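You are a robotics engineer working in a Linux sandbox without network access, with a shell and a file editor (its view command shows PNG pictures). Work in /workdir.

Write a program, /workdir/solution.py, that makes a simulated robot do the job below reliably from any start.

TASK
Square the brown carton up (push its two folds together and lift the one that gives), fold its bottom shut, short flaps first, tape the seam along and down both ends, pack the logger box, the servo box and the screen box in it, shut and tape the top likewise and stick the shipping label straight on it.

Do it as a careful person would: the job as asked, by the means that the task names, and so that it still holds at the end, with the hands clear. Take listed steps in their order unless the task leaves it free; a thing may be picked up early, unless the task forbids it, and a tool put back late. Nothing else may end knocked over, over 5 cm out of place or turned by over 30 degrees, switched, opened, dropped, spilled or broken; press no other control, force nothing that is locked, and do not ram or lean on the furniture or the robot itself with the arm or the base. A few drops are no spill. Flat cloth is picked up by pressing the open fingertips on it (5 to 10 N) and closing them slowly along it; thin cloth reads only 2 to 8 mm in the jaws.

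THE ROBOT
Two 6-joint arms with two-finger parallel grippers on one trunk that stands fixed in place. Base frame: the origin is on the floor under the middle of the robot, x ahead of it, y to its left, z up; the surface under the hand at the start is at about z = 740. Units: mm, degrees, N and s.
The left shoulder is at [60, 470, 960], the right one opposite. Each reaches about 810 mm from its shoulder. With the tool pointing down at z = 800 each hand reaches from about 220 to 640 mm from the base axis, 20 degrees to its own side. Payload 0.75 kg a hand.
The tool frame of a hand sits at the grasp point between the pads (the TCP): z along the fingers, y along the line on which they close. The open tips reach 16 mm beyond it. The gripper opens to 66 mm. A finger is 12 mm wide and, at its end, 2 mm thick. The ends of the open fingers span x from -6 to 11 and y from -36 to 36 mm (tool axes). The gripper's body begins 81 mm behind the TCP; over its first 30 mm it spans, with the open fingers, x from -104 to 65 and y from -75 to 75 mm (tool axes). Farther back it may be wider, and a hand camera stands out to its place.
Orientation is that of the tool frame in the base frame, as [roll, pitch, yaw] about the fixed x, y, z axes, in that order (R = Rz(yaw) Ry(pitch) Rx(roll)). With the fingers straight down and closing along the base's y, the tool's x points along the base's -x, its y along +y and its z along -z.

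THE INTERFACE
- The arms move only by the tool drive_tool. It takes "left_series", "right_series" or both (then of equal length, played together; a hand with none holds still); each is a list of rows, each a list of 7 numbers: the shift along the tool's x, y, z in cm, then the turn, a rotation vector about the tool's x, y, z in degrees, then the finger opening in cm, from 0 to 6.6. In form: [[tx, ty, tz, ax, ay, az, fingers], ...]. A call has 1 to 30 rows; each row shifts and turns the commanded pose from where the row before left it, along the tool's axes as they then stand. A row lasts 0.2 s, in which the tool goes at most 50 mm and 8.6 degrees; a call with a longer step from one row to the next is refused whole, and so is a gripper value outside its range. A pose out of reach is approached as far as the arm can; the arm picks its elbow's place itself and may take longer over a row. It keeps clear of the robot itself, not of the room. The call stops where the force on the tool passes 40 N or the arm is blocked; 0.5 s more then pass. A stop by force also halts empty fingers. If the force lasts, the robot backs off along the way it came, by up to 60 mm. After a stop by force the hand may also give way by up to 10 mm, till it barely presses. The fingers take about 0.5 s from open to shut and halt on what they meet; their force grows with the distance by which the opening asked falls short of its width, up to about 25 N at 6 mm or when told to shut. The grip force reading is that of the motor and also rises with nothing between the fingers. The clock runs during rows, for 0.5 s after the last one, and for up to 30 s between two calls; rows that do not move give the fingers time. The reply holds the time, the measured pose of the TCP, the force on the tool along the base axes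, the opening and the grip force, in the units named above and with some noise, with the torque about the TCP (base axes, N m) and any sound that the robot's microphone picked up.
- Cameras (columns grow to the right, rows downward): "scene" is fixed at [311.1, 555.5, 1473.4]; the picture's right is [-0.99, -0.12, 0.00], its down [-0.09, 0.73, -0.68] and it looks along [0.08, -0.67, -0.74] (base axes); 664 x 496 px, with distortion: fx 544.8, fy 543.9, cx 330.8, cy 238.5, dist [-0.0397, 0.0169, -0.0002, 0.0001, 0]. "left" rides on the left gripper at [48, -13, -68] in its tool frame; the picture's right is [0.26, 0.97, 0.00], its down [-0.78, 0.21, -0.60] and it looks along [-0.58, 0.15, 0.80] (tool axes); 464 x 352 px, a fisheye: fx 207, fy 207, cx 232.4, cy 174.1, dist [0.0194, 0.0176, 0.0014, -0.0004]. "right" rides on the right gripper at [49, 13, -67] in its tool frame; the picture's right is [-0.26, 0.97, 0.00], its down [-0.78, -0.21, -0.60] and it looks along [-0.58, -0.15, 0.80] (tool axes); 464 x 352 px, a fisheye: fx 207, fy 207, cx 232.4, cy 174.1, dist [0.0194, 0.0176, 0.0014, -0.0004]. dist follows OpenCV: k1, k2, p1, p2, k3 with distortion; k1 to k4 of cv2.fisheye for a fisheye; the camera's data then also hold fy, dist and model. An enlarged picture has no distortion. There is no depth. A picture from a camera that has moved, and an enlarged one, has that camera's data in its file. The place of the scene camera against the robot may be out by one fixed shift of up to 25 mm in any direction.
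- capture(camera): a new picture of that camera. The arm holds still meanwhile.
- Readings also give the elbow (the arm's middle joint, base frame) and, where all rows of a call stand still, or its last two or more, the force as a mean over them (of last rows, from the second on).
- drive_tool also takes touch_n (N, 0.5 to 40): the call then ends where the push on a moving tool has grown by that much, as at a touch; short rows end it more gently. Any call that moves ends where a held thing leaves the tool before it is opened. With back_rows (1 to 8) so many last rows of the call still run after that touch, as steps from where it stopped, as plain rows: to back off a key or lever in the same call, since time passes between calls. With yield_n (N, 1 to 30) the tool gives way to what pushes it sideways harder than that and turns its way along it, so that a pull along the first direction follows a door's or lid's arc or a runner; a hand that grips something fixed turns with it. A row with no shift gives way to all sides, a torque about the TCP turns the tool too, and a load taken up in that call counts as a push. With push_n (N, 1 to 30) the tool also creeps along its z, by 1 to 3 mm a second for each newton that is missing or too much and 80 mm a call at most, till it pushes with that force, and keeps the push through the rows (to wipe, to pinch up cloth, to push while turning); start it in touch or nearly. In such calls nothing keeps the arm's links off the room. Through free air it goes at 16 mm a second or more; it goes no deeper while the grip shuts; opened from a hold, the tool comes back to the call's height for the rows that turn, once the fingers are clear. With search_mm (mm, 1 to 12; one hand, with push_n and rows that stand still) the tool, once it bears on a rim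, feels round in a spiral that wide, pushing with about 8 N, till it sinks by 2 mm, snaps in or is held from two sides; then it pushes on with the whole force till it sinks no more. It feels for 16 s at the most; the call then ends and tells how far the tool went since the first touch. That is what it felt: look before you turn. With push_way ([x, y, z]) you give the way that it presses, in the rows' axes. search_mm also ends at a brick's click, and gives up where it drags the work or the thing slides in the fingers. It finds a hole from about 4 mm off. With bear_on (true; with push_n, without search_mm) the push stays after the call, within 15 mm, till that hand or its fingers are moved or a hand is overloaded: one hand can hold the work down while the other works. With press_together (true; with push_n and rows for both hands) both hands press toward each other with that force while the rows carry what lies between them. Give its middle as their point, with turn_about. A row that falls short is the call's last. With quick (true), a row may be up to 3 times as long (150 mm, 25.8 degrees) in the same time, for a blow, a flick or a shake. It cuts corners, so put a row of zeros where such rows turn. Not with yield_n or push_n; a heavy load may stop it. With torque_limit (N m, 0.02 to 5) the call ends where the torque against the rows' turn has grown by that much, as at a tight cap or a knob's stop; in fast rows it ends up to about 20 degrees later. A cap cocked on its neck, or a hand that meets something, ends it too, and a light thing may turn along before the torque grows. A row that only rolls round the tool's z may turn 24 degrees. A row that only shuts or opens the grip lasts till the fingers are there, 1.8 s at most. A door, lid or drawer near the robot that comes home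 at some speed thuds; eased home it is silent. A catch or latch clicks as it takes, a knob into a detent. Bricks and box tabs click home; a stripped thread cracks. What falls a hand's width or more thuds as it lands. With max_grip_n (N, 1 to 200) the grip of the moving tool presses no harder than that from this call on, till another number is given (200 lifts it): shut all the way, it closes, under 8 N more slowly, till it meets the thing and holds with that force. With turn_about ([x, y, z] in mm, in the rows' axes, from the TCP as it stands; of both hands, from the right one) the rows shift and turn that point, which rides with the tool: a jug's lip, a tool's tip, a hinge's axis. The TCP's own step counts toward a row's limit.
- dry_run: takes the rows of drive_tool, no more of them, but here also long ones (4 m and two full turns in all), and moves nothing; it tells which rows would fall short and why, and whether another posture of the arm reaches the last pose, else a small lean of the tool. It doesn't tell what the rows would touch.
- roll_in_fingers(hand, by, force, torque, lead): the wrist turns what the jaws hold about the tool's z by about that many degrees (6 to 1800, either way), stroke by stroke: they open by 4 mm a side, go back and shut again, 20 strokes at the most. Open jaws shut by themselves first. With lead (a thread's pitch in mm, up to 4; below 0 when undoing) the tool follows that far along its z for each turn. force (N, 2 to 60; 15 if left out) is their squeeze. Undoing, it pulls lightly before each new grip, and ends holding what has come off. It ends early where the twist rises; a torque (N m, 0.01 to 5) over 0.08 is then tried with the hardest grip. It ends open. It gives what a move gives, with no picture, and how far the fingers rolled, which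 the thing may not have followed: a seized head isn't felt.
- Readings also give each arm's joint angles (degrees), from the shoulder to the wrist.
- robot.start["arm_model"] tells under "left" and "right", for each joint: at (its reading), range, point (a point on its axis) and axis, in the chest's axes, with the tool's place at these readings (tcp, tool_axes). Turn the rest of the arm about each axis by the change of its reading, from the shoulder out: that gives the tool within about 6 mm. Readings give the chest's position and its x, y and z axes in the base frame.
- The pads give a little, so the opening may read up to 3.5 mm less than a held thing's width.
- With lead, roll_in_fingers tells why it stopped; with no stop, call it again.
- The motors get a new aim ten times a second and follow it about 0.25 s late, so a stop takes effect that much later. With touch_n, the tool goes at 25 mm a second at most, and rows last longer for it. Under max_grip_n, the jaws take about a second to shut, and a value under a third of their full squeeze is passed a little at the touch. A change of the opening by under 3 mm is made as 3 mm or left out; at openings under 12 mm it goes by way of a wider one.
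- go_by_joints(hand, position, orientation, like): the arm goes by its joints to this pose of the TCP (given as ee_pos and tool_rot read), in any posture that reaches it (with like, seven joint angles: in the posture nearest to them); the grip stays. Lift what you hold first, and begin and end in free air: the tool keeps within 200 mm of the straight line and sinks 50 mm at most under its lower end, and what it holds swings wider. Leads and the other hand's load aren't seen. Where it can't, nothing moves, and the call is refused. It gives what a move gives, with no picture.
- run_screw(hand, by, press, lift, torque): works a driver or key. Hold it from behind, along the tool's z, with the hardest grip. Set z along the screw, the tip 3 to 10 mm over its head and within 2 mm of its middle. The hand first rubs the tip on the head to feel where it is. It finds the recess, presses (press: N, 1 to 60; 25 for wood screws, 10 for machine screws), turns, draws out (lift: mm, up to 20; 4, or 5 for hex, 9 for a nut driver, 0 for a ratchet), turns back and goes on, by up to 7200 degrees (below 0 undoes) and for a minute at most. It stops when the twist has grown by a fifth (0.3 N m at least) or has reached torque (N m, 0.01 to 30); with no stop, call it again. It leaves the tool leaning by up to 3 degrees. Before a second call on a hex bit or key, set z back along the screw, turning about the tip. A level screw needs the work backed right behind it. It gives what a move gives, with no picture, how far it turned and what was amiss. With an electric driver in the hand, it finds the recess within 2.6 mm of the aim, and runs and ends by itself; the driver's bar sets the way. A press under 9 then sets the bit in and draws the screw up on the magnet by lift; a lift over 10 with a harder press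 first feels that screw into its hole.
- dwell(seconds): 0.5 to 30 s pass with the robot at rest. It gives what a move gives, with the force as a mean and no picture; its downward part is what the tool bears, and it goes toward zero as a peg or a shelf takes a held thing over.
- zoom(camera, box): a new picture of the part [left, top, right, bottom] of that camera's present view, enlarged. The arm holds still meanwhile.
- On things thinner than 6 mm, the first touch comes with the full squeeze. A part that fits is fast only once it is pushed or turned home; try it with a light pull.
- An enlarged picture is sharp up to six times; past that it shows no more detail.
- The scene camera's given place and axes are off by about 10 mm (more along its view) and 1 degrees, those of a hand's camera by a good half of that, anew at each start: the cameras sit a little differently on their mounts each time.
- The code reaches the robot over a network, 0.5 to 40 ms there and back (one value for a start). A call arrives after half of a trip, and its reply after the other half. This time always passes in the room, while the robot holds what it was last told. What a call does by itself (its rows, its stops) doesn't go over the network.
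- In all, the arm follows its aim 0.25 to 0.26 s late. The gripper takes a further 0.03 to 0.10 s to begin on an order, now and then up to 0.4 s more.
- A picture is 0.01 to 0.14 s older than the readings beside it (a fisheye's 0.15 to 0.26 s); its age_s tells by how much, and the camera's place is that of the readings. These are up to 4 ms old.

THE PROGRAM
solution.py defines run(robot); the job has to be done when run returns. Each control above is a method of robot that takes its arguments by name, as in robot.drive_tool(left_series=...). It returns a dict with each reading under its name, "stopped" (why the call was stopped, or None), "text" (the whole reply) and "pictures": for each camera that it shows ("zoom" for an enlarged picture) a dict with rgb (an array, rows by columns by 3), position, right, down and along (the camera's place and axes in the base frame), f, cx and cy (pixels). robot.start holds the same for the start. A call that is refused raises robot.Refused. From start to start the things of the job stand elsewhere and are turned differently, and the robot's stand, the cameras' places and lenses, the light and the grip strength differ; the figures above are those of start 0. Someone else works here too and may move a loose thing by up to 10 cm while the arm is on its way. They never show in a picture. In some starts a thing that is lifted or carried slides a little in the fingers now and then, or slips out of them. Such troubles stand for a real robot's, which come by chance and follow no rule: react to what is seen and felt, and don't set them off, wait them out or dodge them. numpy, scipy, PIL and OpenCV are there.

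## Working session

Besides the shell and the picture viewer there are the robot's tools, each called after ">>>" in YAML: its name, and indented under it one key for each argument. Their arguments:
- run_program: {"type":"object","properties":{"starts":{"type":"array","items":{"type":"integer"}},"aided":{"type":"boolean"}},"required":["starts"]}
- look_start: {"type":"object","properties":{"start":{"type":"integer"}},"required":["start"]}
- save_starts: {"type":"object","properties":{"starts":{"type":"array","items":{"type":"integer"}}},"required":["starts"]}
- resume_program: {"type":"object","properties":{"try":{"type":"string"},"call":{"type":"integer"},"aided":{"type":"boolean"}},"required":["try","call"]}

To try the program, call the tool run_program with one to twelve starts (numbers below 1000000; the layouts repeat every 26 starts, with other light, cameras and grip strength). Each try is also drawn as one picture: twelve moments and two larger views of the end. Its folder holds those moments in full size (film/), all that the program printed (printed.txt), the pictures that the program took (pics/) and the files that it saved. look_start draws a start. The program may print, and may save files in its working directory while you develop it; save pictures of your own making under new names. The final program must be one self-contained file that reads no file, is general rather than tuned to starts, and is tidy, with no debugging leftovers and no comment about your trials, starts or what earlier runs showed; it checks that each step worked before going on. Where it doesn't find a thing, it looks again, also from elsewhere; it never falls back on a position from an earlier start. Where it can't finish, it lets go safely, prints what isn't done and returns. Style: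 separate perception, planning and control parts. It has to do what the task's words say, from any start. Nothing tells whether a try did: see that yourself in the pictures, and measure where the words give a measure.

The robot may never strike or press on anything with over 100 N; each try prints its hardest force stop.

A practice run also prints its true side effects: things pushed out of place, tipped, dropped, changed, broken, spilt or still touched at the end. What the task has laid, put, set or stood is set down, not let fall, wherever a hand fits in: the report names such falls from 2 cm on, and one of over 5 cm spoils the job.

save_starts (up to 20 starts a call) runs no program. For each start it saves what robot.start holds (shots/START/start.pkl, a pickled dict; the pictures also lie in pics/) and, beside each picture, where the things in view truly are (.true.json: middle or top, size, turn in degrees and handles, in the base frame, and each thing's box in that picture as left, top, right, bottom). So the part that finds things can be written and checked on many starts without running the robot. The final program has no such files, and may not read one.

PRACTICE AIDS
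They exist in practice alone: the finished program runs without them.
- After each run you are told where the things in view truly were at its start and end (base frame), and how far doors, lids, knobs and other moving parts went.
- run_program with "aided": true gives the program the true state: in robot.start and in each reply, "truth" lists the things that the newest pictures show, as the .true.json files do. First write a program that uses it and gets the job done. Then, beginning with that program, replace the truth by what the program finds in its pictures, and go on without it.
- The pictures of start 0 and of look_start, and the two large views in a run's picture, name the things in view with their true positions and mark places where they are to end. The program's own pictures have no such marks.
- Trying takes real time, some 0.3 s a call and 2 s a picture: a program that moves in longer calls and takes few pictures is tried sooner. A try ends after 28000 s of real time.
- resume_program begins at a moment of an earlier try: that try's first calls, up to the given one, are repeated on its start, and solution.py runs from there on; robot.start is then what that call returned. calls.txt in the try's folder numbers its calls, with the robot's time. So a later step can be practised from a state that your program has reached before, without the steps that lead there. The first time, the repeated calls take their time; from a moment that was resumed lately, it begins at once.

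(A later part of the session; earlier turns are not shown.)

```bash
cd /workdir; sed -n 1,420p dev/job2.py
```

```text
from ways import *
from itertools import chain as chained
from contextlib import suppress

SOLE = vec(0, -43, 0)
WALL_FORCE = 6.5
WIDE = (14, 10, 6, 4, 3, 2)


class Worker(Control):
    """The two hands with their cameras."""

    def __init__(self, robot):
        super().__init__(robot)
        self.eyes = {s: Eye(self[s], robot.start['pictures'][s]) for s in SIDES}
        self.scene = Scene()
        self.held = {s: () for s in SIDES}
        self.overview = []

    def obstacles(self):
        wall = min(-600, self.scene['tape gun'].state[1] - 140)
        return [*ROOM, *self.scene.blocks(), (Pose((0, wall - 300, 1000)), vec(1500, 300, 1000)),
                (Pose((500, 0, TABLE)), vec(1000, 1500, 40 if self.scene.known else 80))]

    def body(self, side):
        return balls(side, self[side].q + self[side].offset, self.held[side])

    def travel(self, side, end):
        """Go to these joint angles round all that is known."""
        for _ in range(3):
            q = self[side].q + self[side].offset
            vias = [q, *route(side, q, end, self.obstacles(), self.body(OTHER[side]), self.held[side])]
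            if all(self.jump(side, q, bool(self.held[side])) for a, b in zip(vias, vias[1:]) for q in hops(side, a, b)):
                return
        raise Failed(f'the {side} arm is blocked')

    def fingers(self, wait=3, most=200, **grip):
        self.move(dict.fromkeys(grip), grip=grip, wait=wait, max_grip_n=most)

    def enter(self, side, path, grip=None, **choice):
        """Go to the first pose of path by the joints, in the posture that suits the whole path."""
        room, joints = posture(side, path, **choice)
        self.log('enter', side, round(room), *joints[:1]) #dbg
        if room < 0:
            raise Failed(f'the {side} hand cannot reach {path[-1].p.round()}')
        if grip is not None and grip != self[side].grip:
            self.fingers(0, **{side: grip})
        self.travel(side, joints[0])

    def park(self, *sides, aside=400):
        for s in sides:
            q = ik(s, Pose((300, SIGN[s] * aside, 1000), DOWN), NATURAL)
            if np.abs(q - self[s].q).max() > 10:
                self.travel(s, q)

    def ease(self, *sides):
        for s in sides:
            self[s].ease()

    def look(self, side):
        self.call('dwell', seconds=.5)
        return View(self.eyes[side], self.call('capture', camera=side)['pictures'][side]['rgb'], self.body(OTHER[side]))

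    def look_from(self, side, target, bearing, distance=320, dip=55, slew=0):
        """A view of the target from about that bearing, in a list; the list is empty if there is no such place for the hand."""
        for off, more in product((0, 15, -15, 30, -30), (0, -10)):
            room, joints = posture(side, [lookout(side, target, bearing + off, distance, dip + more, slew)], NATURAL)
            if room > 3 and clearance(balls(side, joints[0], self.held[side]), self.obstacles(), self.body(OTHER[side])) > 35:
                self.travel(side, joints[0])
                return [self.look(side)]
        return []

    def look_over(self, sides=SIDES, poses=dict.fromkeys(SIDES, ())):
        """Views of the whole table, with one arm out of the way at a time."""
        views = []
        for s in sides:
            self.park(*set(sides) - {s})
            for q in poses[s]:
                self.travel(s, vec(*q))
                views.append(self.look(s))
            for x, y, way in PATCHES[s]:
                views += self.look_from(s, vec(x, y, TABLE), way, 340, 60)
        self.park('right')
        return views

    def locate(self, name, sides=SIDES):
        """Look for a thing where it was, then all over the table."""
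        thing = self.scene[name]
        target = vec(*thing.state[:2], TABLE)
        side = min(sides, key=lambda s: norm(target - shoulder(s)))
        self.park(*set(sides) - {side})
        views = self.look_from(side, target, bearing(side, target))
        seen = views and (self.scene.track(name, views, sure=PLAIN) or self.scene.find(name, views))
        if not (seen and self.scene[name].share > PLAIN or self.scene.find(name, views + self.look_over(sides)) or seen):
            raise Failed(f'the {name} is not to be found')

    def review(self):
        """Look over the table and follow up what has been moved; True if all stands as believed."""
        views = self.look_over()
        moved = [name for name in sorted(self.scene.known - {'carton'}) if not self.scene.track(name, views, doubt=.1)]
        self.log('review', moved, *(f'{t.share:.2f}' for t in self.scene.others('carton'))) #dbg
        for name in moved:
            self.locate(name)
        return not moved

    def still_there(self, name, *sides, **options):
        """Whether the hands, from where they are, see the thing about where it was."""
        before = self.scene[name].state
        seen = self.scene.track(name, [self.look(s) for s in sides], **options)
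        self.compare(name) #dbg
        return seen and np.abs(self.scene[name].state - before)[:3].max() < 6

    def carton_views(self, way):
        target = self.scene['carton'].blocks()[0].mean(0)
        return [view for s in SIDES for view in self.look_from(s, target, -SIGN[s] * way, 380, 45)]

    def locate_carton(self, *instead, afresh=False):
        """Measure the carton from both sides. Where it is not as believed, seek it farther off, and in the other attitudes given."""
        for attempt in range(4):
            views = []
            for way in (65, 20):
                views += self.carton_views(way)
                if views and not afresh and self.scene.track('carton', views, WIDE, sure=.6):
                    self.compare('carton') #dbg
                    return
            self.compare('carton') #dbg
            views += self.look_over() if attempt > 1 else []
            instead = list(dict.fromkeys((self.scene['carton'], *instead)))
            self.scene['carton'], afresh = min(instead, key=partial(overlay, views)), False
            self.log('overlaid', self.scene['carton'].level, self.scene['carton'].state) #dbg
        raise Failed('the carton is not to be found')

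    def back_off(self, side, *ways):
        """Move a hand back along its fingers and up, in the first of these ways that is within reach."""
        arm = self[side]
        arm.ease()
        for back, up in ways:
            with suppress(Failed):
                return self.move({side: [pose := arm.pose - arm.pose.R[:, 2] * back, pose + Z * up]}, speed=60)


class Job(Worker):
    def __init__(self, robot):
        super().__init__(robot)
        self.gun = self.gun_home = self.label = None

    def steps(self):
        return [('finding the things', self.survey), ('making room', self.make_room), ('squaring the carton', self.square),
                ('standing the carton up', self.stand_up), *self.closing('bottom'),
                ('turning the carton on its end', self.upend), ('turning the carton on its bottom', self.turn_over),
                ('bringing the carton before the robot', lambda: self.carry(desk(self.opening().p[2]))),
                *((f'packing the {name}', partial(self.pack, name)) for name in BOXES), *self.closing('top'),
                ('laying the label on', self.lay_label), ('pressing the label down', self.press_label)]

    def closing(self, end):
        return [(f'folding the short {end} flaps', self.fold_flaps), (f'shutting and taping the {end}', self.seal)]

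    def attempt(self, step):
        """Do a step; after a failure get clear, see how the carton stands and try again. Gives the last failure, or None."""
        failure = None
        for _ in range(4):
            try:
                if failure:
                    self.get_clear()
                    if 'carton' in self.scene.known:
                        self.locate_carton(afresh=True)
                return step()
            except Failed as error:
                failure = error
                self.log('RETRY', error) #dbg
        return failure

    def get_clear(self):
        """Take the hands off the work, and put the tape gun back."""
        if self.holds_gun():
            self.back_off('right', (0, 90), (0, 50))
            self.back_off('left', (0, 70))
            self.park('left')
            self.return_gun()
        self.gun = None
        for side in SIDES:
            arm = self[side]
            if not (side == 'right' and self.label):
                if arm.grip == 0 and arm.gap > 15:
                    self.set_down(side)
                arm.load, self.held[side] = (0, Z), ()
                self.fingers(**{side: min(66, arm.gap + 10)})
            if arm.pose.p[2] < 1020:
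                self.back_off(side, (40, 70), (0, 70), (40, 0))
        self.park(*SIDES)

    def set_down(self, side):
        """Lower a hand till what it holds bears on something."""
        with suppress(Failed):
            self.move({side: self[side].goal + Z * (TABLE + 20 - self[side].goal.p[2])}, speed=25, touch_n=10)

    def work(self):
        """Do the steps in their order; gives the names of those that are not done."""
        steps = self.steps()
        for done, (name, step) in enumerate(steps):
            if failure := self.attempt(step):
                self.give_up()
                return [f'{name} ({failure})'] + [name for name, _ in steps[done + 1:]]
        return []

    def give_up(self):
        """Get clear; what cannot be put back is set down where it is."""
        with suppress(Failed):
            self.get_clear()
        if self.label:
            self.set_down('right')
        self.gun = self.label = None
        with suppress(Failed):
            self.get_clear()

    def survey(self):
        self.fingers(0, left=66, right=66)
        self.overview += self.look_over(SIDES, SURVEY)
        missing = self.scene.survey(self.overview)
        self.keep('survey', self.overview) #dbg
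        for n in self.scene.things: self.compare(n) #dbg
        if missing:
            self.scene.known.clear()
            raise Failed(f'the {missing[0]} is not to be found')

    def box(self, name):
        return self.scene[name].shape(self.scene[name].state)[-1][0]

    def size(self, name):
        return self.scene[name].blocks()[2][-1] * 2

    def fallen(self, name):
        return self.size(name)[2] > BOXES[name][0][2]

    def carry_box(self, name, way):
        """Take a box and set it down as planned; False if it had moved or got away."""
        side, size, arm = way.side, way.size, self[way.side]
        planned = self.box(name)
        self.park(OTHER[side])
        self.enter(side, way.rise, 66)
        if not self.still_there(name, side):
            return False
        take, (above, put) = self.box(name) @ planned.inv() @ way.rise[1], way.descent
        self.move({side: take - take.R[:, 2] * 25})
        self.trim(side)
        if self.move({side: take}, speed=50):
            self.trim(side)
            self.show('at box', side) #dbg
            self.fingers(7, GRIP[name], **{side: 0})
            self.log('gap', arm.gap, arm.squeeze) #dbg
        holding = lambda: abs(arm.gap - size[1]) < 8 and arm.grip == 0
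        if holding():
            arm.load = (.1, 20 * Z)
            self.move({side: take + (way.rise[2].p - way.rise[1].p)}, speed=100)
            for before, q in zip(way.swing, way.swing[1:]):
                if holding() and norm(q - before) > 1 and not any(self.jump(side, q, True) for _ in range(3)):
                    raise Failed(f'the {side} arm is blocked')
        placed = holding()
        if placed:
            self.trim(side, tol=2)
            self.in_hand(name, side) #dbg
            self.move({side: put + Z * 15}, speed=80)
            self.trim(side, free=[Z], tries=1)
            self.move({side: put}, speed=40)
            self.show('put', side) #dbg
            placed = holding()
            self.scene[name].state = flat(way.end)
        arm.load = (0, Z)
        self.fingers(**{side: min(66, size[1] + 9)})
        self.move({side: [put + Z * 30, above] if placed else arm.goal + Z * 40}, speed=100)
        return placed

    def drag(self, name, side, path, gap):
        """Press the fingertips on a thing and draw it along the table."""
        thing = self.scene[name]
        planned = stand(thing.state)
        self.park(OTHER[side])
        self.enter(side, path, gap)
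        if self.still_there(name, side):
            _, press, end = (p + (stand(thing.state).p - planned.p) for p in path)
            self.move({side: press + Z * 15}, speed=80)
            self.trim(side)
            self.move({side: press}, push={side: (-6 * Z, TIP)}, speed=30, wait=1, relax=False)
            self.show('pressed', side) #dbg
            self.move({side: end}, push={side: (unit(end.p - press.p) * (4 if name in BOXES else 7) - 6 * Z, TIP)}, speed=40, relax=False)
            self.show('dragged', side); self.log('   shift', end.p - press.p) #dbg
            thing.state[:2] += (self[side].pose.p - press.p)[:2]
            self.back_off(side, (0, 70))

    def tip_box(self, name, side, path):
        """Lay a box that stands on its side or end flat again."""
        planned = self.box(name)
        self.park(OTHER[side])
        self.enter(side, path, 60)
        if self.still_there(name, side):
            _, take, *leaning, away = (self.box(name) @ planned.inv() @ p for p in path)
            self.move({side: take - take.R[:, 2] * 25})
            self.trim(side)
            self.move({side: take}, speed=50)
            self.fingers(7, 10, **{side: 0})
            self.move({side: leaning}, speed=40)
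            self.show('leaning', side) #dbg
            self.fingers(**{side: 60})
            self.move({side: [away, away + Z * 50]}, speed=40)

    def shift_box(self, names, reserved):
        """Make the best move that there is for one of these boxes; False if there is none."""
        scene, flat_ones = self.scene, [n for n in names if not self.fallen(n)]
        carton = scene.blocks(*(n for n in scene.things if n != 'carton'))
        moves = chained(((n, self.tip_box, plan_tipping(self.size(n), self.box(n), scene.blocks(n))) for n in names if self.fallen(n)),
                        ((n, None, plan_staging(n, self.box(n), scene.blocks(n, 'carton'), carton, reserved, scene.bare)) for n in flat_ones),
                        ((n, self.drag, plan_dragging(n, self.box(n), scene.blocks(n), scene.bare)) for n in flat_ones),
                        ((n, None, plan_drawing(n, self.box(n), scene.blocks(n), scene.bare)) for n in flat_ones))
        for name, action, way in (move for move in moves if move[2]):
            if action: self.log('push', name, way[0], action.__name__, self.scene[name].state) #dbg
            else: self.log('stage', name, way.side, way.end.p, 'off', way.grasp.p[0], 'h', way.height, 'room', way.room, 'tilt', np.degrees(np.arccos(-way.rise[1].R[2, 2])), len(way.swing)) #dbg
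            if action:
                action(name, *way)
            if action or not (self.carry_box(name, way) and self.still_there(name, way.side)):
                self.locate(name)
                self.compare(name) #dbg
            return True
        self.log('left', names) #dbg
        return False

    def stage(self, astray, reserved):
        """Bring the boxes that are astray, or do not lie flat on the table, to places from which they can be packed."""
        for _ in range(10):
            if not self.shift_box([n for n in BOXES if n in self.scene.known and (astray(n) or self.box(n).p[2] > TABLE + 22)], reserved):
                return

    def make_room(self):
        """Clear the boxes from the middle of the table and bring the flat carton there."""
        carton = self.scene['carton']
        within = lambda name, blocks: clearance(footprint(name, self.box(name)), blocks) < 0
        slid = False
        for _ in range(7):
            start = stand(carton.state)
            if norm(start.p - FLAT.p) < 25 and abs(carton.state[2] + 90) < 8:
                break
            room, grips = plan_slide(start, ROOM[1:] + self.scene.blocks('carton', *BOXES))
            reserved = WORK + [(p @ Pose((35, 0, 0)), vec(270, 125, 100)) for p in slide_way(start, FLAT)]
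            self.stage(lambda n: within(n, reserved), reserved)
            slid = norm(start.p - FLAT.p) < 60 or (room > 21 and not slid)
            self.log('slide', slid, room) #dbg
            self.slide(start, grips) if slid else self.drag('carton', *plan_towing(start))
            self.locate_carton()
        else:
            raise Failed('the flat carton does not come to the middle')
        for _ in range(3):
            self.stage(lambda n: within(n, WORK) or not plan_packing(n, self.box(n), desk(833), self.scene.blocks(n, 'carton')), WORK)
            if self.review():
                break

    def slide(self, start, grips):
        """Clamp the flat carton between its folds and carry it just above the table."""
        self.log('grips', grips['left'].p, grips['left'].R[:, 2], grips['right'].p, grips['right'].R[:, 0]) #dbg
        hands = lambda carton, out=0: {s: carton @ (grips[s] - X * SIGN[s] * out) for s in SIDES}
        way, end = [p + Z * 8 for p in filled(slide_way(start, FLAT))], FLAT + Z * 3
        self.park(*SIDES)
        for s in SIDES:
            self.enter(s, [hands(start, 8)[s] + Z * 70] + [hands(p)[s] for p in way], 0)
        if not self.still_there('carton', *SIDES):
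            return
        start = stand(self.scene['carton'].state)
        self.move({s: p + Z * 12 for s, p in hands(start, 8).items()}, speed=80)
        self.trim(*SIDES)
        self.move(hands(start, 6), speed=30)
        self.trim(*SIDES, tol=1)
        self.show('beside') #dbg
        press = lambda poses: {s: ([p.R[:, 0] * SIGN[s] * 8 for p in poses], TIP) for s in SIDES}
        self.move(hands(start), speed=20)
        self.move(hands(start), push=press([start]), wait=2)
        self.show('clamped') #dbg
        self.move({s: [hands(p)[s] for p in way] for s in SIDES}, push=press(way), speed=70, spin=15)
        self.show('carried') #dbg
        self.move(hands(end), speed=30)
        self.scene['carton'].state = vec(*end.p[:2], -90, 2.5)
        self.ease(*SIDES)
        self.move(hands(end))
        self.move({s: [p + Z * 3, p + Z * 80] for s, p in hands(end, 15).items()}, speed=80)

    def square(self):
        carton = self.scene['carton']
        for height in (7.5, 6, 9, 5):
            if carton.state[3] > 80:
                return
            carton.state[3], carton.spread[3] = 2.5, .1
            self.make_room()
            self.push_folds(height)
            carton.spread[3] = 10
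            self.locate_carton()
        if carton.state[3] < 80:
            raise Failed('the folds do not give')

    def push_folds(self, height):
        """Push the folds together, lift the right one and lead it over until the creases keep the carton square."""
        left, right, carton = self['left'], self['right'], self.scene['carton']
        self.park(*SIDES)
        for s in SIDES:
            self.enter(s, [stand(carton.state) @ fold_tips(s, 10, z, -12) for z in (80, 0)], 0)
        if not self.still_there('carton', *SIDES):
            return
        frame = stand(carton.state)
        u, v = frame.R[:, 0], frame.R[:, 1]
        tips = lambda z: {s: frame @ fold_tips(s, out, z, -12) for s, out in (('left', 5), ('right', 14))}
        self.move(tips(12), speed=80)
        self.trim(*SIDES)
        self.move(tips(-2), speed=30)
        height += right.pose.at(0, 0, 16)[2] - TABLE
        self.log('tip on table', left.pose.at(0, 0, 16)[2] - TABLE, right.pose.at(0, 0, 16)[2] - TABLE) #dbg
        self.move({'right': frame @ fold_tips('right', 6, height, -12)}, speed=30)
        self.trim('right', tol=.6)
        for out in range(-1, -60, -3):
            for arm in (left, right):
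                arm.fix[:3] -= .5 * v * (arm.error[:3] @ v)
            right.fix[2] -= .5 * right.error[2]
            self.move({'right': frame @ fold_tips('right', out, height, -12), 'left': left.goal + u * 1.5 * (out < -9)}, speed=30, relax=False)
            if (right.force - left.force) @ u > 43:
                break
```

```bash
cd /workdir; cat dev/ways.py
```

```text
from see import *
from itertools import islice, product
from functools import cache

DOWN = axes(-Z, y=Y)
NATURAL = vec(0, 0, 0, 0, 90, 0)
OTHER = {'left': 'right', 'right': 'left'}
SURVEY = {'left': [(19, 30, 86, 48, 50, 141), (17, 38, 80, -123, -70, 12), (41, 7, 131, 92, 13, -102), (75, 21, 101, -36, 40, -80),
                   (82, 35, 69, -32, 68, 104), (46, 47, 61, 53, 77, 50)],
          'right': [(-3, 27, 91, 16, 100, -99), (-2, -40, 156, 60, 52, -28), (52, 13, 119, 126, -49, 88), (69, -16, 144, -56, 40, -30),
                    (77, 32, 84, -30, 89, 89), (29, 28, 72, 40, 92, 105)]}
PATCHES = {'left': [(560, 20, -35), (460, 190, -30), (360, 480, 0)], 'right': [(570, -170, 30), (480, -330, 10), (440, -500, 0)]}
FLAT = Pose((324, 80, TABLE), turn(-90 * Z))
WORK = [(Pose((335, 40, TABLE)), vec(150, 320, 100)), (Pose((330, -275, TABLE)), vec(45, 55, 100))]


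def finger(point, R, y=0, back=0):
    """Tool pose with these axes that puts the point of a finger, y from the middle and back from its end, at point."""
    return Pose(point - R @ vec(0, y, 16 - back), R)


def lookout(side, target, bearing, distance, dip, slew):
    """Tool pose from which the hand's camera sees the target beside the fingers."""
    R = turn(Z * (bearing + slew)) @ turn(Y * (dip - 76)) @ DOWN
    return Pose(target - distance * turn(Z * bearing) @ vec(cosd(dip), 0, -sind(dip)) - R @ vec(48, -13 * SIGN[side], -68), R)


def bearing(side, point):
    d = point - shoulder(side)
    return atand(d[1], d[0])


def path_room(side, poses, blocks, gap, held=np.zeros((0, 3))):
    """Least distance of the hand, of the points that it holds and of the arm from the blocks along a path."""
    least = np.inf
    for pose in filled(poses):
        q = ik(side, pose, None, None)
        if q is None:
            return -np.inf
        points = np.vstack([hand_points(pose, gap), np.c_[pose.at(held), np.zeros(len(held))], balls(side, q)[len(HAND_BALLS) - 1:]])
        least = min(least, clearance(points, blocks))
    return least


def corners(half):
    return np.array(list(product((-1, -.5, 0, .5, 1), (-1, 0, 1), (-1, 1)))) * half


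def pad(*ys):
    """Points on the inner faces of fingers at these y."""
    return np.array([(2.5 + x * (1 + back / 14), y, 16 - back) for back in range(0, 48, 3) for x in np.linspace(-6.5, 6.5, 5) for y in ys])


def box_grasp(size, tilt, depth=16, ahead=0):
    return finger(vec(ahead + depth * sind(tilt) / 2, 0, size[2] / 2 - depth), axes(X * sind(tilt) - Z * cosd(tilt), y=Y))


class Transfer:
    """One hand's way of taking a box by a grasp (in its frame) and setting it down elsewhere.

    It rises (and shifts aside) and descends in a straight line, and swings by the joints in between with the box's foot at height."""

    def __init__(self, side, size, grasp, start, end, height, aside, descent=35):
        self.side, self.size, self.grasp, self.end = side, size, grasp, end
        self.height = height - TABLE #dbg
        take, put = start @ grasp, end @ grasp
        lift = lambda box: box @ grasp + Z * (height + size[2] / 2 - box.p[2])
        out = (take.p - shoulder(side)) * vec(1, 1, 0)
        self.rise = [take - take.R[:, 2] * 45 + Z * 15, take, take + Z * 35 + aside]
        self.descent = [put + Z * descent if descent else lift(end), put]
        self.room, joints = posture(side, self.rise)
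        self.swing = joints[-1:]
        high = [lift(start) + aside - unit(out) * np.clip(norm(out) - 500, 0, (height - TABLE - 45) / 2), lift(end)]
        for path in [[pose] for pose in high if pose.p[2] > take.p[2] + 50] + [self.descent]:
            if self.room > 0:
                room, joints = posture(side, path, self.swing[-1])
                self.room, self.swing = min(self.room, room + 10 * (len(path) == 1)), self.swing + joints[:1]

    def clear(self, blocks, receiver=()):
        """Whether nothing is touched on the way; only the last descent may come near the receiver."""
        side, held, everything = self.side, self.grasp.local(corners(self.size / 2)), [*ROOM, *blocks, *receiver]
        legs = list(zip(self.swing, self.swing[1:]))
        return (self.room > 12 and all(len(hops(side, *leg)) == 1 for leg in legs) and path_room(side, self.rise, everything, 66) > 3
                and path_room(side, [fk(side, q) for leg in legs for q in np.linspace(*leg, 6)], everything, 55, held) > 8
                and path_room(side, self.descent, [*ROOM, *blocks], 66) > 3)


BALANCED = 30
GRIP = {'logger box': 20, 'servo box': 14, 'screen box': 12}
PACKING = {'logger box': (5, -31, 0, 13, 20), 'servo box': (24, 31, 0, 12, 5), 'screen box': (10, -31, 41, 18, 15)}


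def desk(z):
    return Pose((325, 0, z))


def facing(side, box):
    """The box's pose with its x axis pointing away from the arm."""
    return box if box.R[:, 0] @ (box.p - shoulder(side)) > 0 else box @ Pose(R=turn(180 * Z))


def leeway(name, box, blocks):
    """The shift with which a box comes away, as it rises, from what stands close beside it."""
    shifts = [0 * X] + [turn(Z * angle)[:, 0] * 20 for angle in (180, 135, 225, 90, 270, 45, 315, 0)]
    return max(shifts, key=lambda shift: min(14, clearance(footprint(name, box + shift + Z * 35), blocks)))


def plan_packing(name, box, top, blocks):
    """The best way for a box from its place into the carton whose opening is top, or None."""
    size, (x, y, z, tilt, ahead) = BOXES[name][0], PACKING[name]
    end, aside = top @ Pose((x, y, z + size[2] / 2 - 86)), leeway(name, box, blocks)
    ways = [Transfer(s, size, box_grasp(size, tilt, 12, ahead), facing(s, box), end, top.p[2] + FLAP + 17, aside, None) for s in SIDES]
    ways = [w for w in ways if w.clear(blocks, [(top - Z * 9, vec(79, 114, 84))])]
    return max(ways, key=lambda w: w.room, default=None)


def box_grasps(size, box, blocks):
    """(awkwardness, hand, the box's pose once the jaws have drawn it straight, grasp) of various ways to take a box, best first."""
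    found = {}
    for side, tilt, yaw, lean, inset in product(SIDES, range(-10, 51, 10), (0, -9, 9, -17, 17), (0, -8, 8, -14, 14), (size[0] / 2, size[0] / 2 - 10, 20)):
        grasp = box_grasp(size, tilt, 15, inset - size[0] / 2)
        skew = Pose().turned(Z * yaw, grasp.p) @ Pose().turned(X * lean, grasp.p)
        start = facing(side, box) @ skew
        if norm((box.p - shoulder(side))[:2]) < 750 and (room := posture(side, [start @ grasp])[0]) > 16:
            play, shift = max((depth((skew @ (grasp + Y * k)).at(pad(33, -33)), (Pose(), size / 2)).min(), k) for k in range(-6, 7, 2))
            start = start @ Pose(Y * shift)
            if play > 3.5 and (free := path_room(side, [start @ grasp], [*ROOM, *blocks], 66)) > 3:
                awkward = abs(tilt) + 2 * abs(yaw) + 2.5 * abs(lean) + (size[0] / 2 - inset) * .7 + 1.5 * max(0, 45 - room) + 5 * max(0, 9 - free)
                found.setdefault((side, tilt), []).append((awkward, side, start, grasp))
    best = lambda grasps: sorted(grasps, key=lambda g: g[0])
    return best(g for alike in found.values() for g in best(alike)[:3])


def plan_staging(name, box, blocks, carton, reserved, bare):
    """A way for a box to a bare spot outside the reserved blocks from which it can be packed, or None."""
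    size, around = BOXES[name][0], [*blocks, *carton]
    aside = leeway(name, box, around)

    @cache
    def spots(side):
        found = []
        for x, y in product(range(280, 620, 30), range(-380, 600, 30)):
            reach = norm(vec(x, y) - shoulder(side)[:2])
            spot = stand((x, y, bearing(side, vec(x, y, 0))), TABLE + size[2] / 2)
            points = footprint(name, spot)
            if 250 < reach < 610 and clearance(points, reserved) > 5 and clearance(points, around) > 28 and bare(points):
                found.append((norm(spot.p - box.p) + 5 * max(0, reach - 490) - 2 * min(50, clearance(points, [*blocks, *reserved])), spot))
        return list(islice((spot for _, spot in sorted(found, key=lambda f: f[0]) if plan_packing(name, spot, desk(833), blocks)), 6))

    grasps = [g for g in box_grasps(size, box, around) if abs(g[3].p[0]) < BALANCED][:24]
    ways = (Transfer(side, size, grasp, start, spot, TABLE + height, aside) for _, side, start, grasp in grasps
            for spot in spots(side) for height in (35, 65, 110, 200))
    return next((w for w in ways if w.clear(around)), None)


def plan_drawing(name, box, blocks, bare):
    """A short, low way that brings a box nearer, for one that can be taken by its end alone; or None."""
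    size, aside = BOXES[name][0], leeway(name, box, blocks)
    for _, side, start, grasp in box_grasps(size, box, blocks)[:12]:
        places = (box.p - turn(Z * (bearing(side, box.p) + off))[:, 0] * far for far in (140, 110, 80, 55) for off in (0, 20, -20, 40, -40))
        for end in (stand((*p[:2], bearing(side, p)), TABLE + size[2] / 2) for p in places):
            if abs(grasp.p[0]) >= BALANCED and clearance(points := footprint(name, end), blocks) > 16 and bare(points, 20):
                if (way := Transfer(side, size, grasp, start, end, TABLE + 35, aside)).clear(blocks):
                    return way


def plan_tipping(size, box, blocks):
    """(hand, its path) to take a box that stands on its side or end, and lean it over its edge till it tips; or None."""
    found, angle = [], atand(size[1], size[2]) + 15
    for side, way, tilt, half_turn in product(SIDES, (1, -1), (0, 15, 30, 45), (0, 180)):
        start = box @ Pose(R=turn(Z * half_turn))
        take, edge = start @ box_grasp(size, tilt, 14), start.at(0, way * size[1] / 2, -size[2] / 2)
        leaning = [take.turned(-way * a * start.R[:, 0], edge) + Z * 2 for a in (angle / 2, angle)]
        path = [take - take.R[:, 2] * 45, take, *leaning, leaning[1] - leaning[1].R[:, 2] * 45]
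        lying = np.c_[start.turned(-way * 90 * start.R[:, 0], edge).at(corners(size / 2)), np.zeros(30)]
        found.append((min(posture(side, path)[0] - 8, path_room(side, path, [*ROOM, *blocks], 60), clearance(lying, blocks), 20) - tilt / 30, side, path))
    merit, *best = max(found, key=lambda f: f[0])
    return best if merit > 0 else None


def footprint(name, box):
    return np.c_[box.at(corners(BOXES[name][0] / 2)), np.zeros(30)]


def presses(size, box):
    """(hand, pose, opening), best first, with the pad of the upper finger on the box's top and the lower finger hanging before it."""
    found = []
    for side, tilt, yaw, roll in product(SIDES, (20, 28, 36, 44), (0, -20, 20, -40, 40), (1, -1)):
        ahead, gap = turn(Z * (bearing(side, box.p) + yaw))[:, 0], min(60, (size[2] - 10) / sind(tilt) - 2)
        R = axes(ahead * sind(tilt) - Z * cosd(tilt), x=roll * cross(Z, ahead))
        upper = np.sign(R[2, 1]) * gap / 2
        poses = (finger(box.p + Z * size[2] / 2 - ahead * back, R, upper) for back in range(0, 90, 2))
        pose = next(p for p in poses if depth(p.at(pad(-upper)), (box, size / 2)).min() > 7)
        inside = (size / 2 - np.abs(box.local(pose.at(2.5, upper, 16))))[:2].min()
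        if inside > 8 and (room := posture(side, [pose + Z * 50, pose])[0]) > 12:
            found.append((min(inside, 20) + min(room, 35) / 2 - abs(yaw) / 10, side, pose, gap))
    return [f[1:] for f in sorted(found, key=lambda f: -f[0])]


def plan_dragging(name, box, blocks, bare):
    """(hand, its path, its opening) to drag a box nearer or into the open, or None."""
    room = lambda shift: clearance(footprint(name, box + shift), blocks)
    awkward = lambda shift: max(560, min(norm((box.p + shift - shoulder(s))[:2]) for s in SIDES)) - 2 * min(30, room(shift)) + norm(shift) / 10
    shifts = [d for d in (turn(Z * angle)[:, 0] * far for angle in range(0, 360, 20) for far in (40, 70, 100))
              if awkward(d) < awkward(0 * X) - 12 and min(room(d * k / 4) for k in range(1, 5)) > min(10, room(0 * X) - 1)
              and bare(footprint(name, box + d), 15)]
    ways = ((side, [pose + Z * 50, pose, pose + shift], gap)
            for shift, (side, pose, gap) in product(sorted(shifts, key=awkward)[:10], presses(BOXES[name][0], box)[:16]))
    return next((w for w in ways if posture(*w[:2])[0] > 12 and path_room(*w[:2], [*ROOM, *blocks], w[2]) > 4), None)


def slide_way(start, end):
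    """Poses of the flat carton on its way: it turns late, clear of what stood beside it."""
    return [start, Pose((start.p + end.p) / 2, start.toward(end, .3).R), end]


def fold_tips(side, out=0, z=0, v=0, tilt=47):
    """A shut hand at the left or right fold of the flat carton, out from it and z above the table."""
    s = SIGN[side]
    return finger(vec(75 - s * (186 + out), v, z), axes(s * X * sind(tilt) - Z * cosd(tilt), x=-Y))


def plan_towing(start):
    """(hand, its path, its opening) to drag the flat carton a little toward the middle."""
    middle = start.at(75, 0, 2 * BOARD)
    side = min(SIDES, key=lambda s: norm(middle - shoulder(s)))
    press = finger(middle, turn(Z * bearing(side, middle)) @ DOWN)
    return side, [press + Z * 90, press, press + unit(FLAT.p - start.p) * 70], 50


def plan_slide(start, blocks):
    """How roomy it is to clamp the flat carton between its folds, and each hand's pose on it."""
    found = []
    for v in (0, -30, 30):
        grips, worst, way = {}, 25, slide_way(start, FLAT)
        tips = {'left': [fold_tips('left', 0, 2, v)],
                'right': [finger(vec(264 + 2 * roll, v, 5), axes(-X * sind(20) - Z * cosd(20), x=roll * X)) for roll in (1, -1)]}
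        options = {s: [tip.turned(Z * yaw, tip.at(TIP)) + X * SIGN[s] * -abs(yaw) / 30 for yaw in (0, 15, -15, 30, -30) for tip in tips[s]] for s in SIDES}
        for side in SIDES:
            def merit(grip):
                near = start @ (grip - X * SIGN[side] * 8)
                return min(posture(side, [near + Z * 50] + [p @ grip for p in way])[0], 25, 1.5 * path_room(side, [near, start @ grip], blocks, 0))
            grips[side] = max(options[side], key=merit)
            worst = min(worst, merit(grips[side]))
        found.append((worst - abs(v) / 10, grips))
    return max(found, key=lambda f: f[0])


HALF_WIDTH, LABEL_X = 76.75, 33
PINCH = [(135, 56, 56, 32, 38, 66), (116, 56, 55, 30, 38, 66), (106, 57, 54, 28, 38, 66), (95, 58, 49, 26, 38, 66),
         (85, 60, 44, 24, 38, 66), (77, 61, 35, 22, 38, 66), (70, 62, 27, 20, 38, 66), (66, 62, 18, 20, 38, 66),
         (63, 62, 8, 20, 38, 66), (60, 63, -3, 20, 38, 66), (58, 67, -4, 20, 40, 60), (57, 71, -4, 20, 41, 50),
         (56, 73, -4, 20, 42, 40), (55, 73, -4, 20, 43, 29), (54, 73, -4, 20, 44, 19), (52, 73, -4, 20, 46, 9)]


TURNING = (345, 30, -92)


def bench(z):
    """Where the opening has to be for the tape gun to reach along the seam and down both ends."""
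    return stand((350, -55, -102) if z > 870 else (385, -35, -104), z)


def flap_point(side, angle, r=FLAP, a=0, off=0):
    """Point on the outer face of the near (-1) or far (1) long flap, r from its crease and a along the seam."""
    return vec(side * (HALF_WIDTH - r * sind(angle) + (1.75 + off) * cosd(angle)), a, r * cosd(angle) + (1.75 + off) * sind(angle))


def across(slope):
    """Axes of the left hand when it points over the near long wall, sloping down."""
    return axes(X * cosd(slope) - Z * sind(slope), x=Y)


def iron(point, back=0, slope=24.7):
    """The open left hand with the outer face of its lower finger lying level on point."""
    return finger(point, across(slope), -35 - .4 * back, back)


RAIL = vec(0, -75, -71)


def weight(x, a, z=0):
    """The open left hand across the shut flaps: the end of its rail bears on the near one at x, its lower finger keeps the far one down."""
    return Pose(vec(x, a, z + BOARD / 2) - across(23) @ RAIL, across(23))


def pinch(side, near, a, b, z, lean, roll, gap):
    """A hand at its end of the opening: the inner finger on the short flap, the outer one beyond the near flap, whose angle is near."""
    out, up = SIGN[side] * Y, Z * cosd(roll) + X * sind(roll)
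    R = axes(-up * cosd(lean) - out * sind(lean), x=-out)
    return finger(vec(np.clip(z, 0, 60) * sind(near) - b, SIGN[side] * a, z) - (gap / 2 + 2) * cross(Y, up), R)


def plan_carry(start, end, lift):
    """Poses of the right hand that carry the open carton by its far flap, and that grasp."""
    def way(grasp):
        return [start @ grasp + Z * 70, start @ grasp] + [start.toward(end, k / 4) @ grasp + Z * lift for k in range(5)] + [end @ grasp]
    grasps = [finger(vec(HALF_WIDTH, 0, 42), axes(Y * sind(lean) - Z * cosd(lean), y=s * X)) for s in (1, -1) for lean in (0, 15, 30)]
    grasp = max(grasps, key=lambda g: min(25, posture('right', way(g))[0]) - g.R[2, 2])
    return way(grasp), grasp


def gun_grasp(tilt, skew=0):
    """The right hand on the tape gun's handle, with its camera toward the roll."""
    return Pose((-42, -17, -4), turn((X + Z) * skew) @ axes(X * sind(tilt) - Z * cosd(tilt), y=-Y))


def plan_gun(gun, blocks):
    """(tilt, skew) of the best grasp; once lifted, the gun swings in the fingers till its handle lies between their roots."""
    def merit(way):
        path = [gun @ gun_grasp(*way) + Z * z for z in (200, 0)]
        return min(14, posture('right', path, bends=[90])[0], 1.5 * path_room('right', path, blocks, 44)) + way[0] / 8 - abs(way[1]) / 3
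    return max(product((43, 34, 24, 14), (0, 4, -4, 8, -8)), key=merit)


def rolling(a, z, pitch):
    """Pose of the gun over the opening, with its roller a along the seam and at height z."""
    x, y = Y * cosd(pitch) - Z * sind(pitch), Y * sind(pitch) + Z * cosd(pitch)
    R = np.c_[x, y, cross(x, y)]
    return Pose(vec(0, a, z) - R @ ROLLER, R)


def label_grasp(skew, pitch=0, back=0, z=0):
    """The right hand, turned by skew, at the place where the label is pinched."""
    return Pose(R=turn(Z * skew)) @ finger(vec(-back, 0, z), axes(X * cosd(pitch) - Z * sind(pitch), x=Y))


def plan_label(end, blocks):
    """The turn of the hand with which it comes to the label's end clear of the blocks."""
    def merit(skew):
        path = [end @ label_grasp(skew, 13, *step) for step in ((30, 60), (30, 0), (0, 0), (40, 110))]
        return min(20, posture('right', path)[0], path_room('right', path, blocks, 24)) - abs(skew) / 6
    return max((0, 10, 20, 30, -10, -20), key=merit)


def laying(a, z, pitch):
    """Pose over the opening of the place where the label is pinched; the label lies along the seam, on the far flap."""
    return Pose((LABEL_X, a, z + BOARD / 2), turn(90 * Z) @ turn(Y * pitch))


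def dabbing(x, a, z=0):
    """The shut left hand over the opening, with its fingertips on a point of the label."""
    return finger(vec(LABEL_X + x, a, z + 2.5), axes(X * cosd(40) - Z * sind(40), x=-Y), 2)
```

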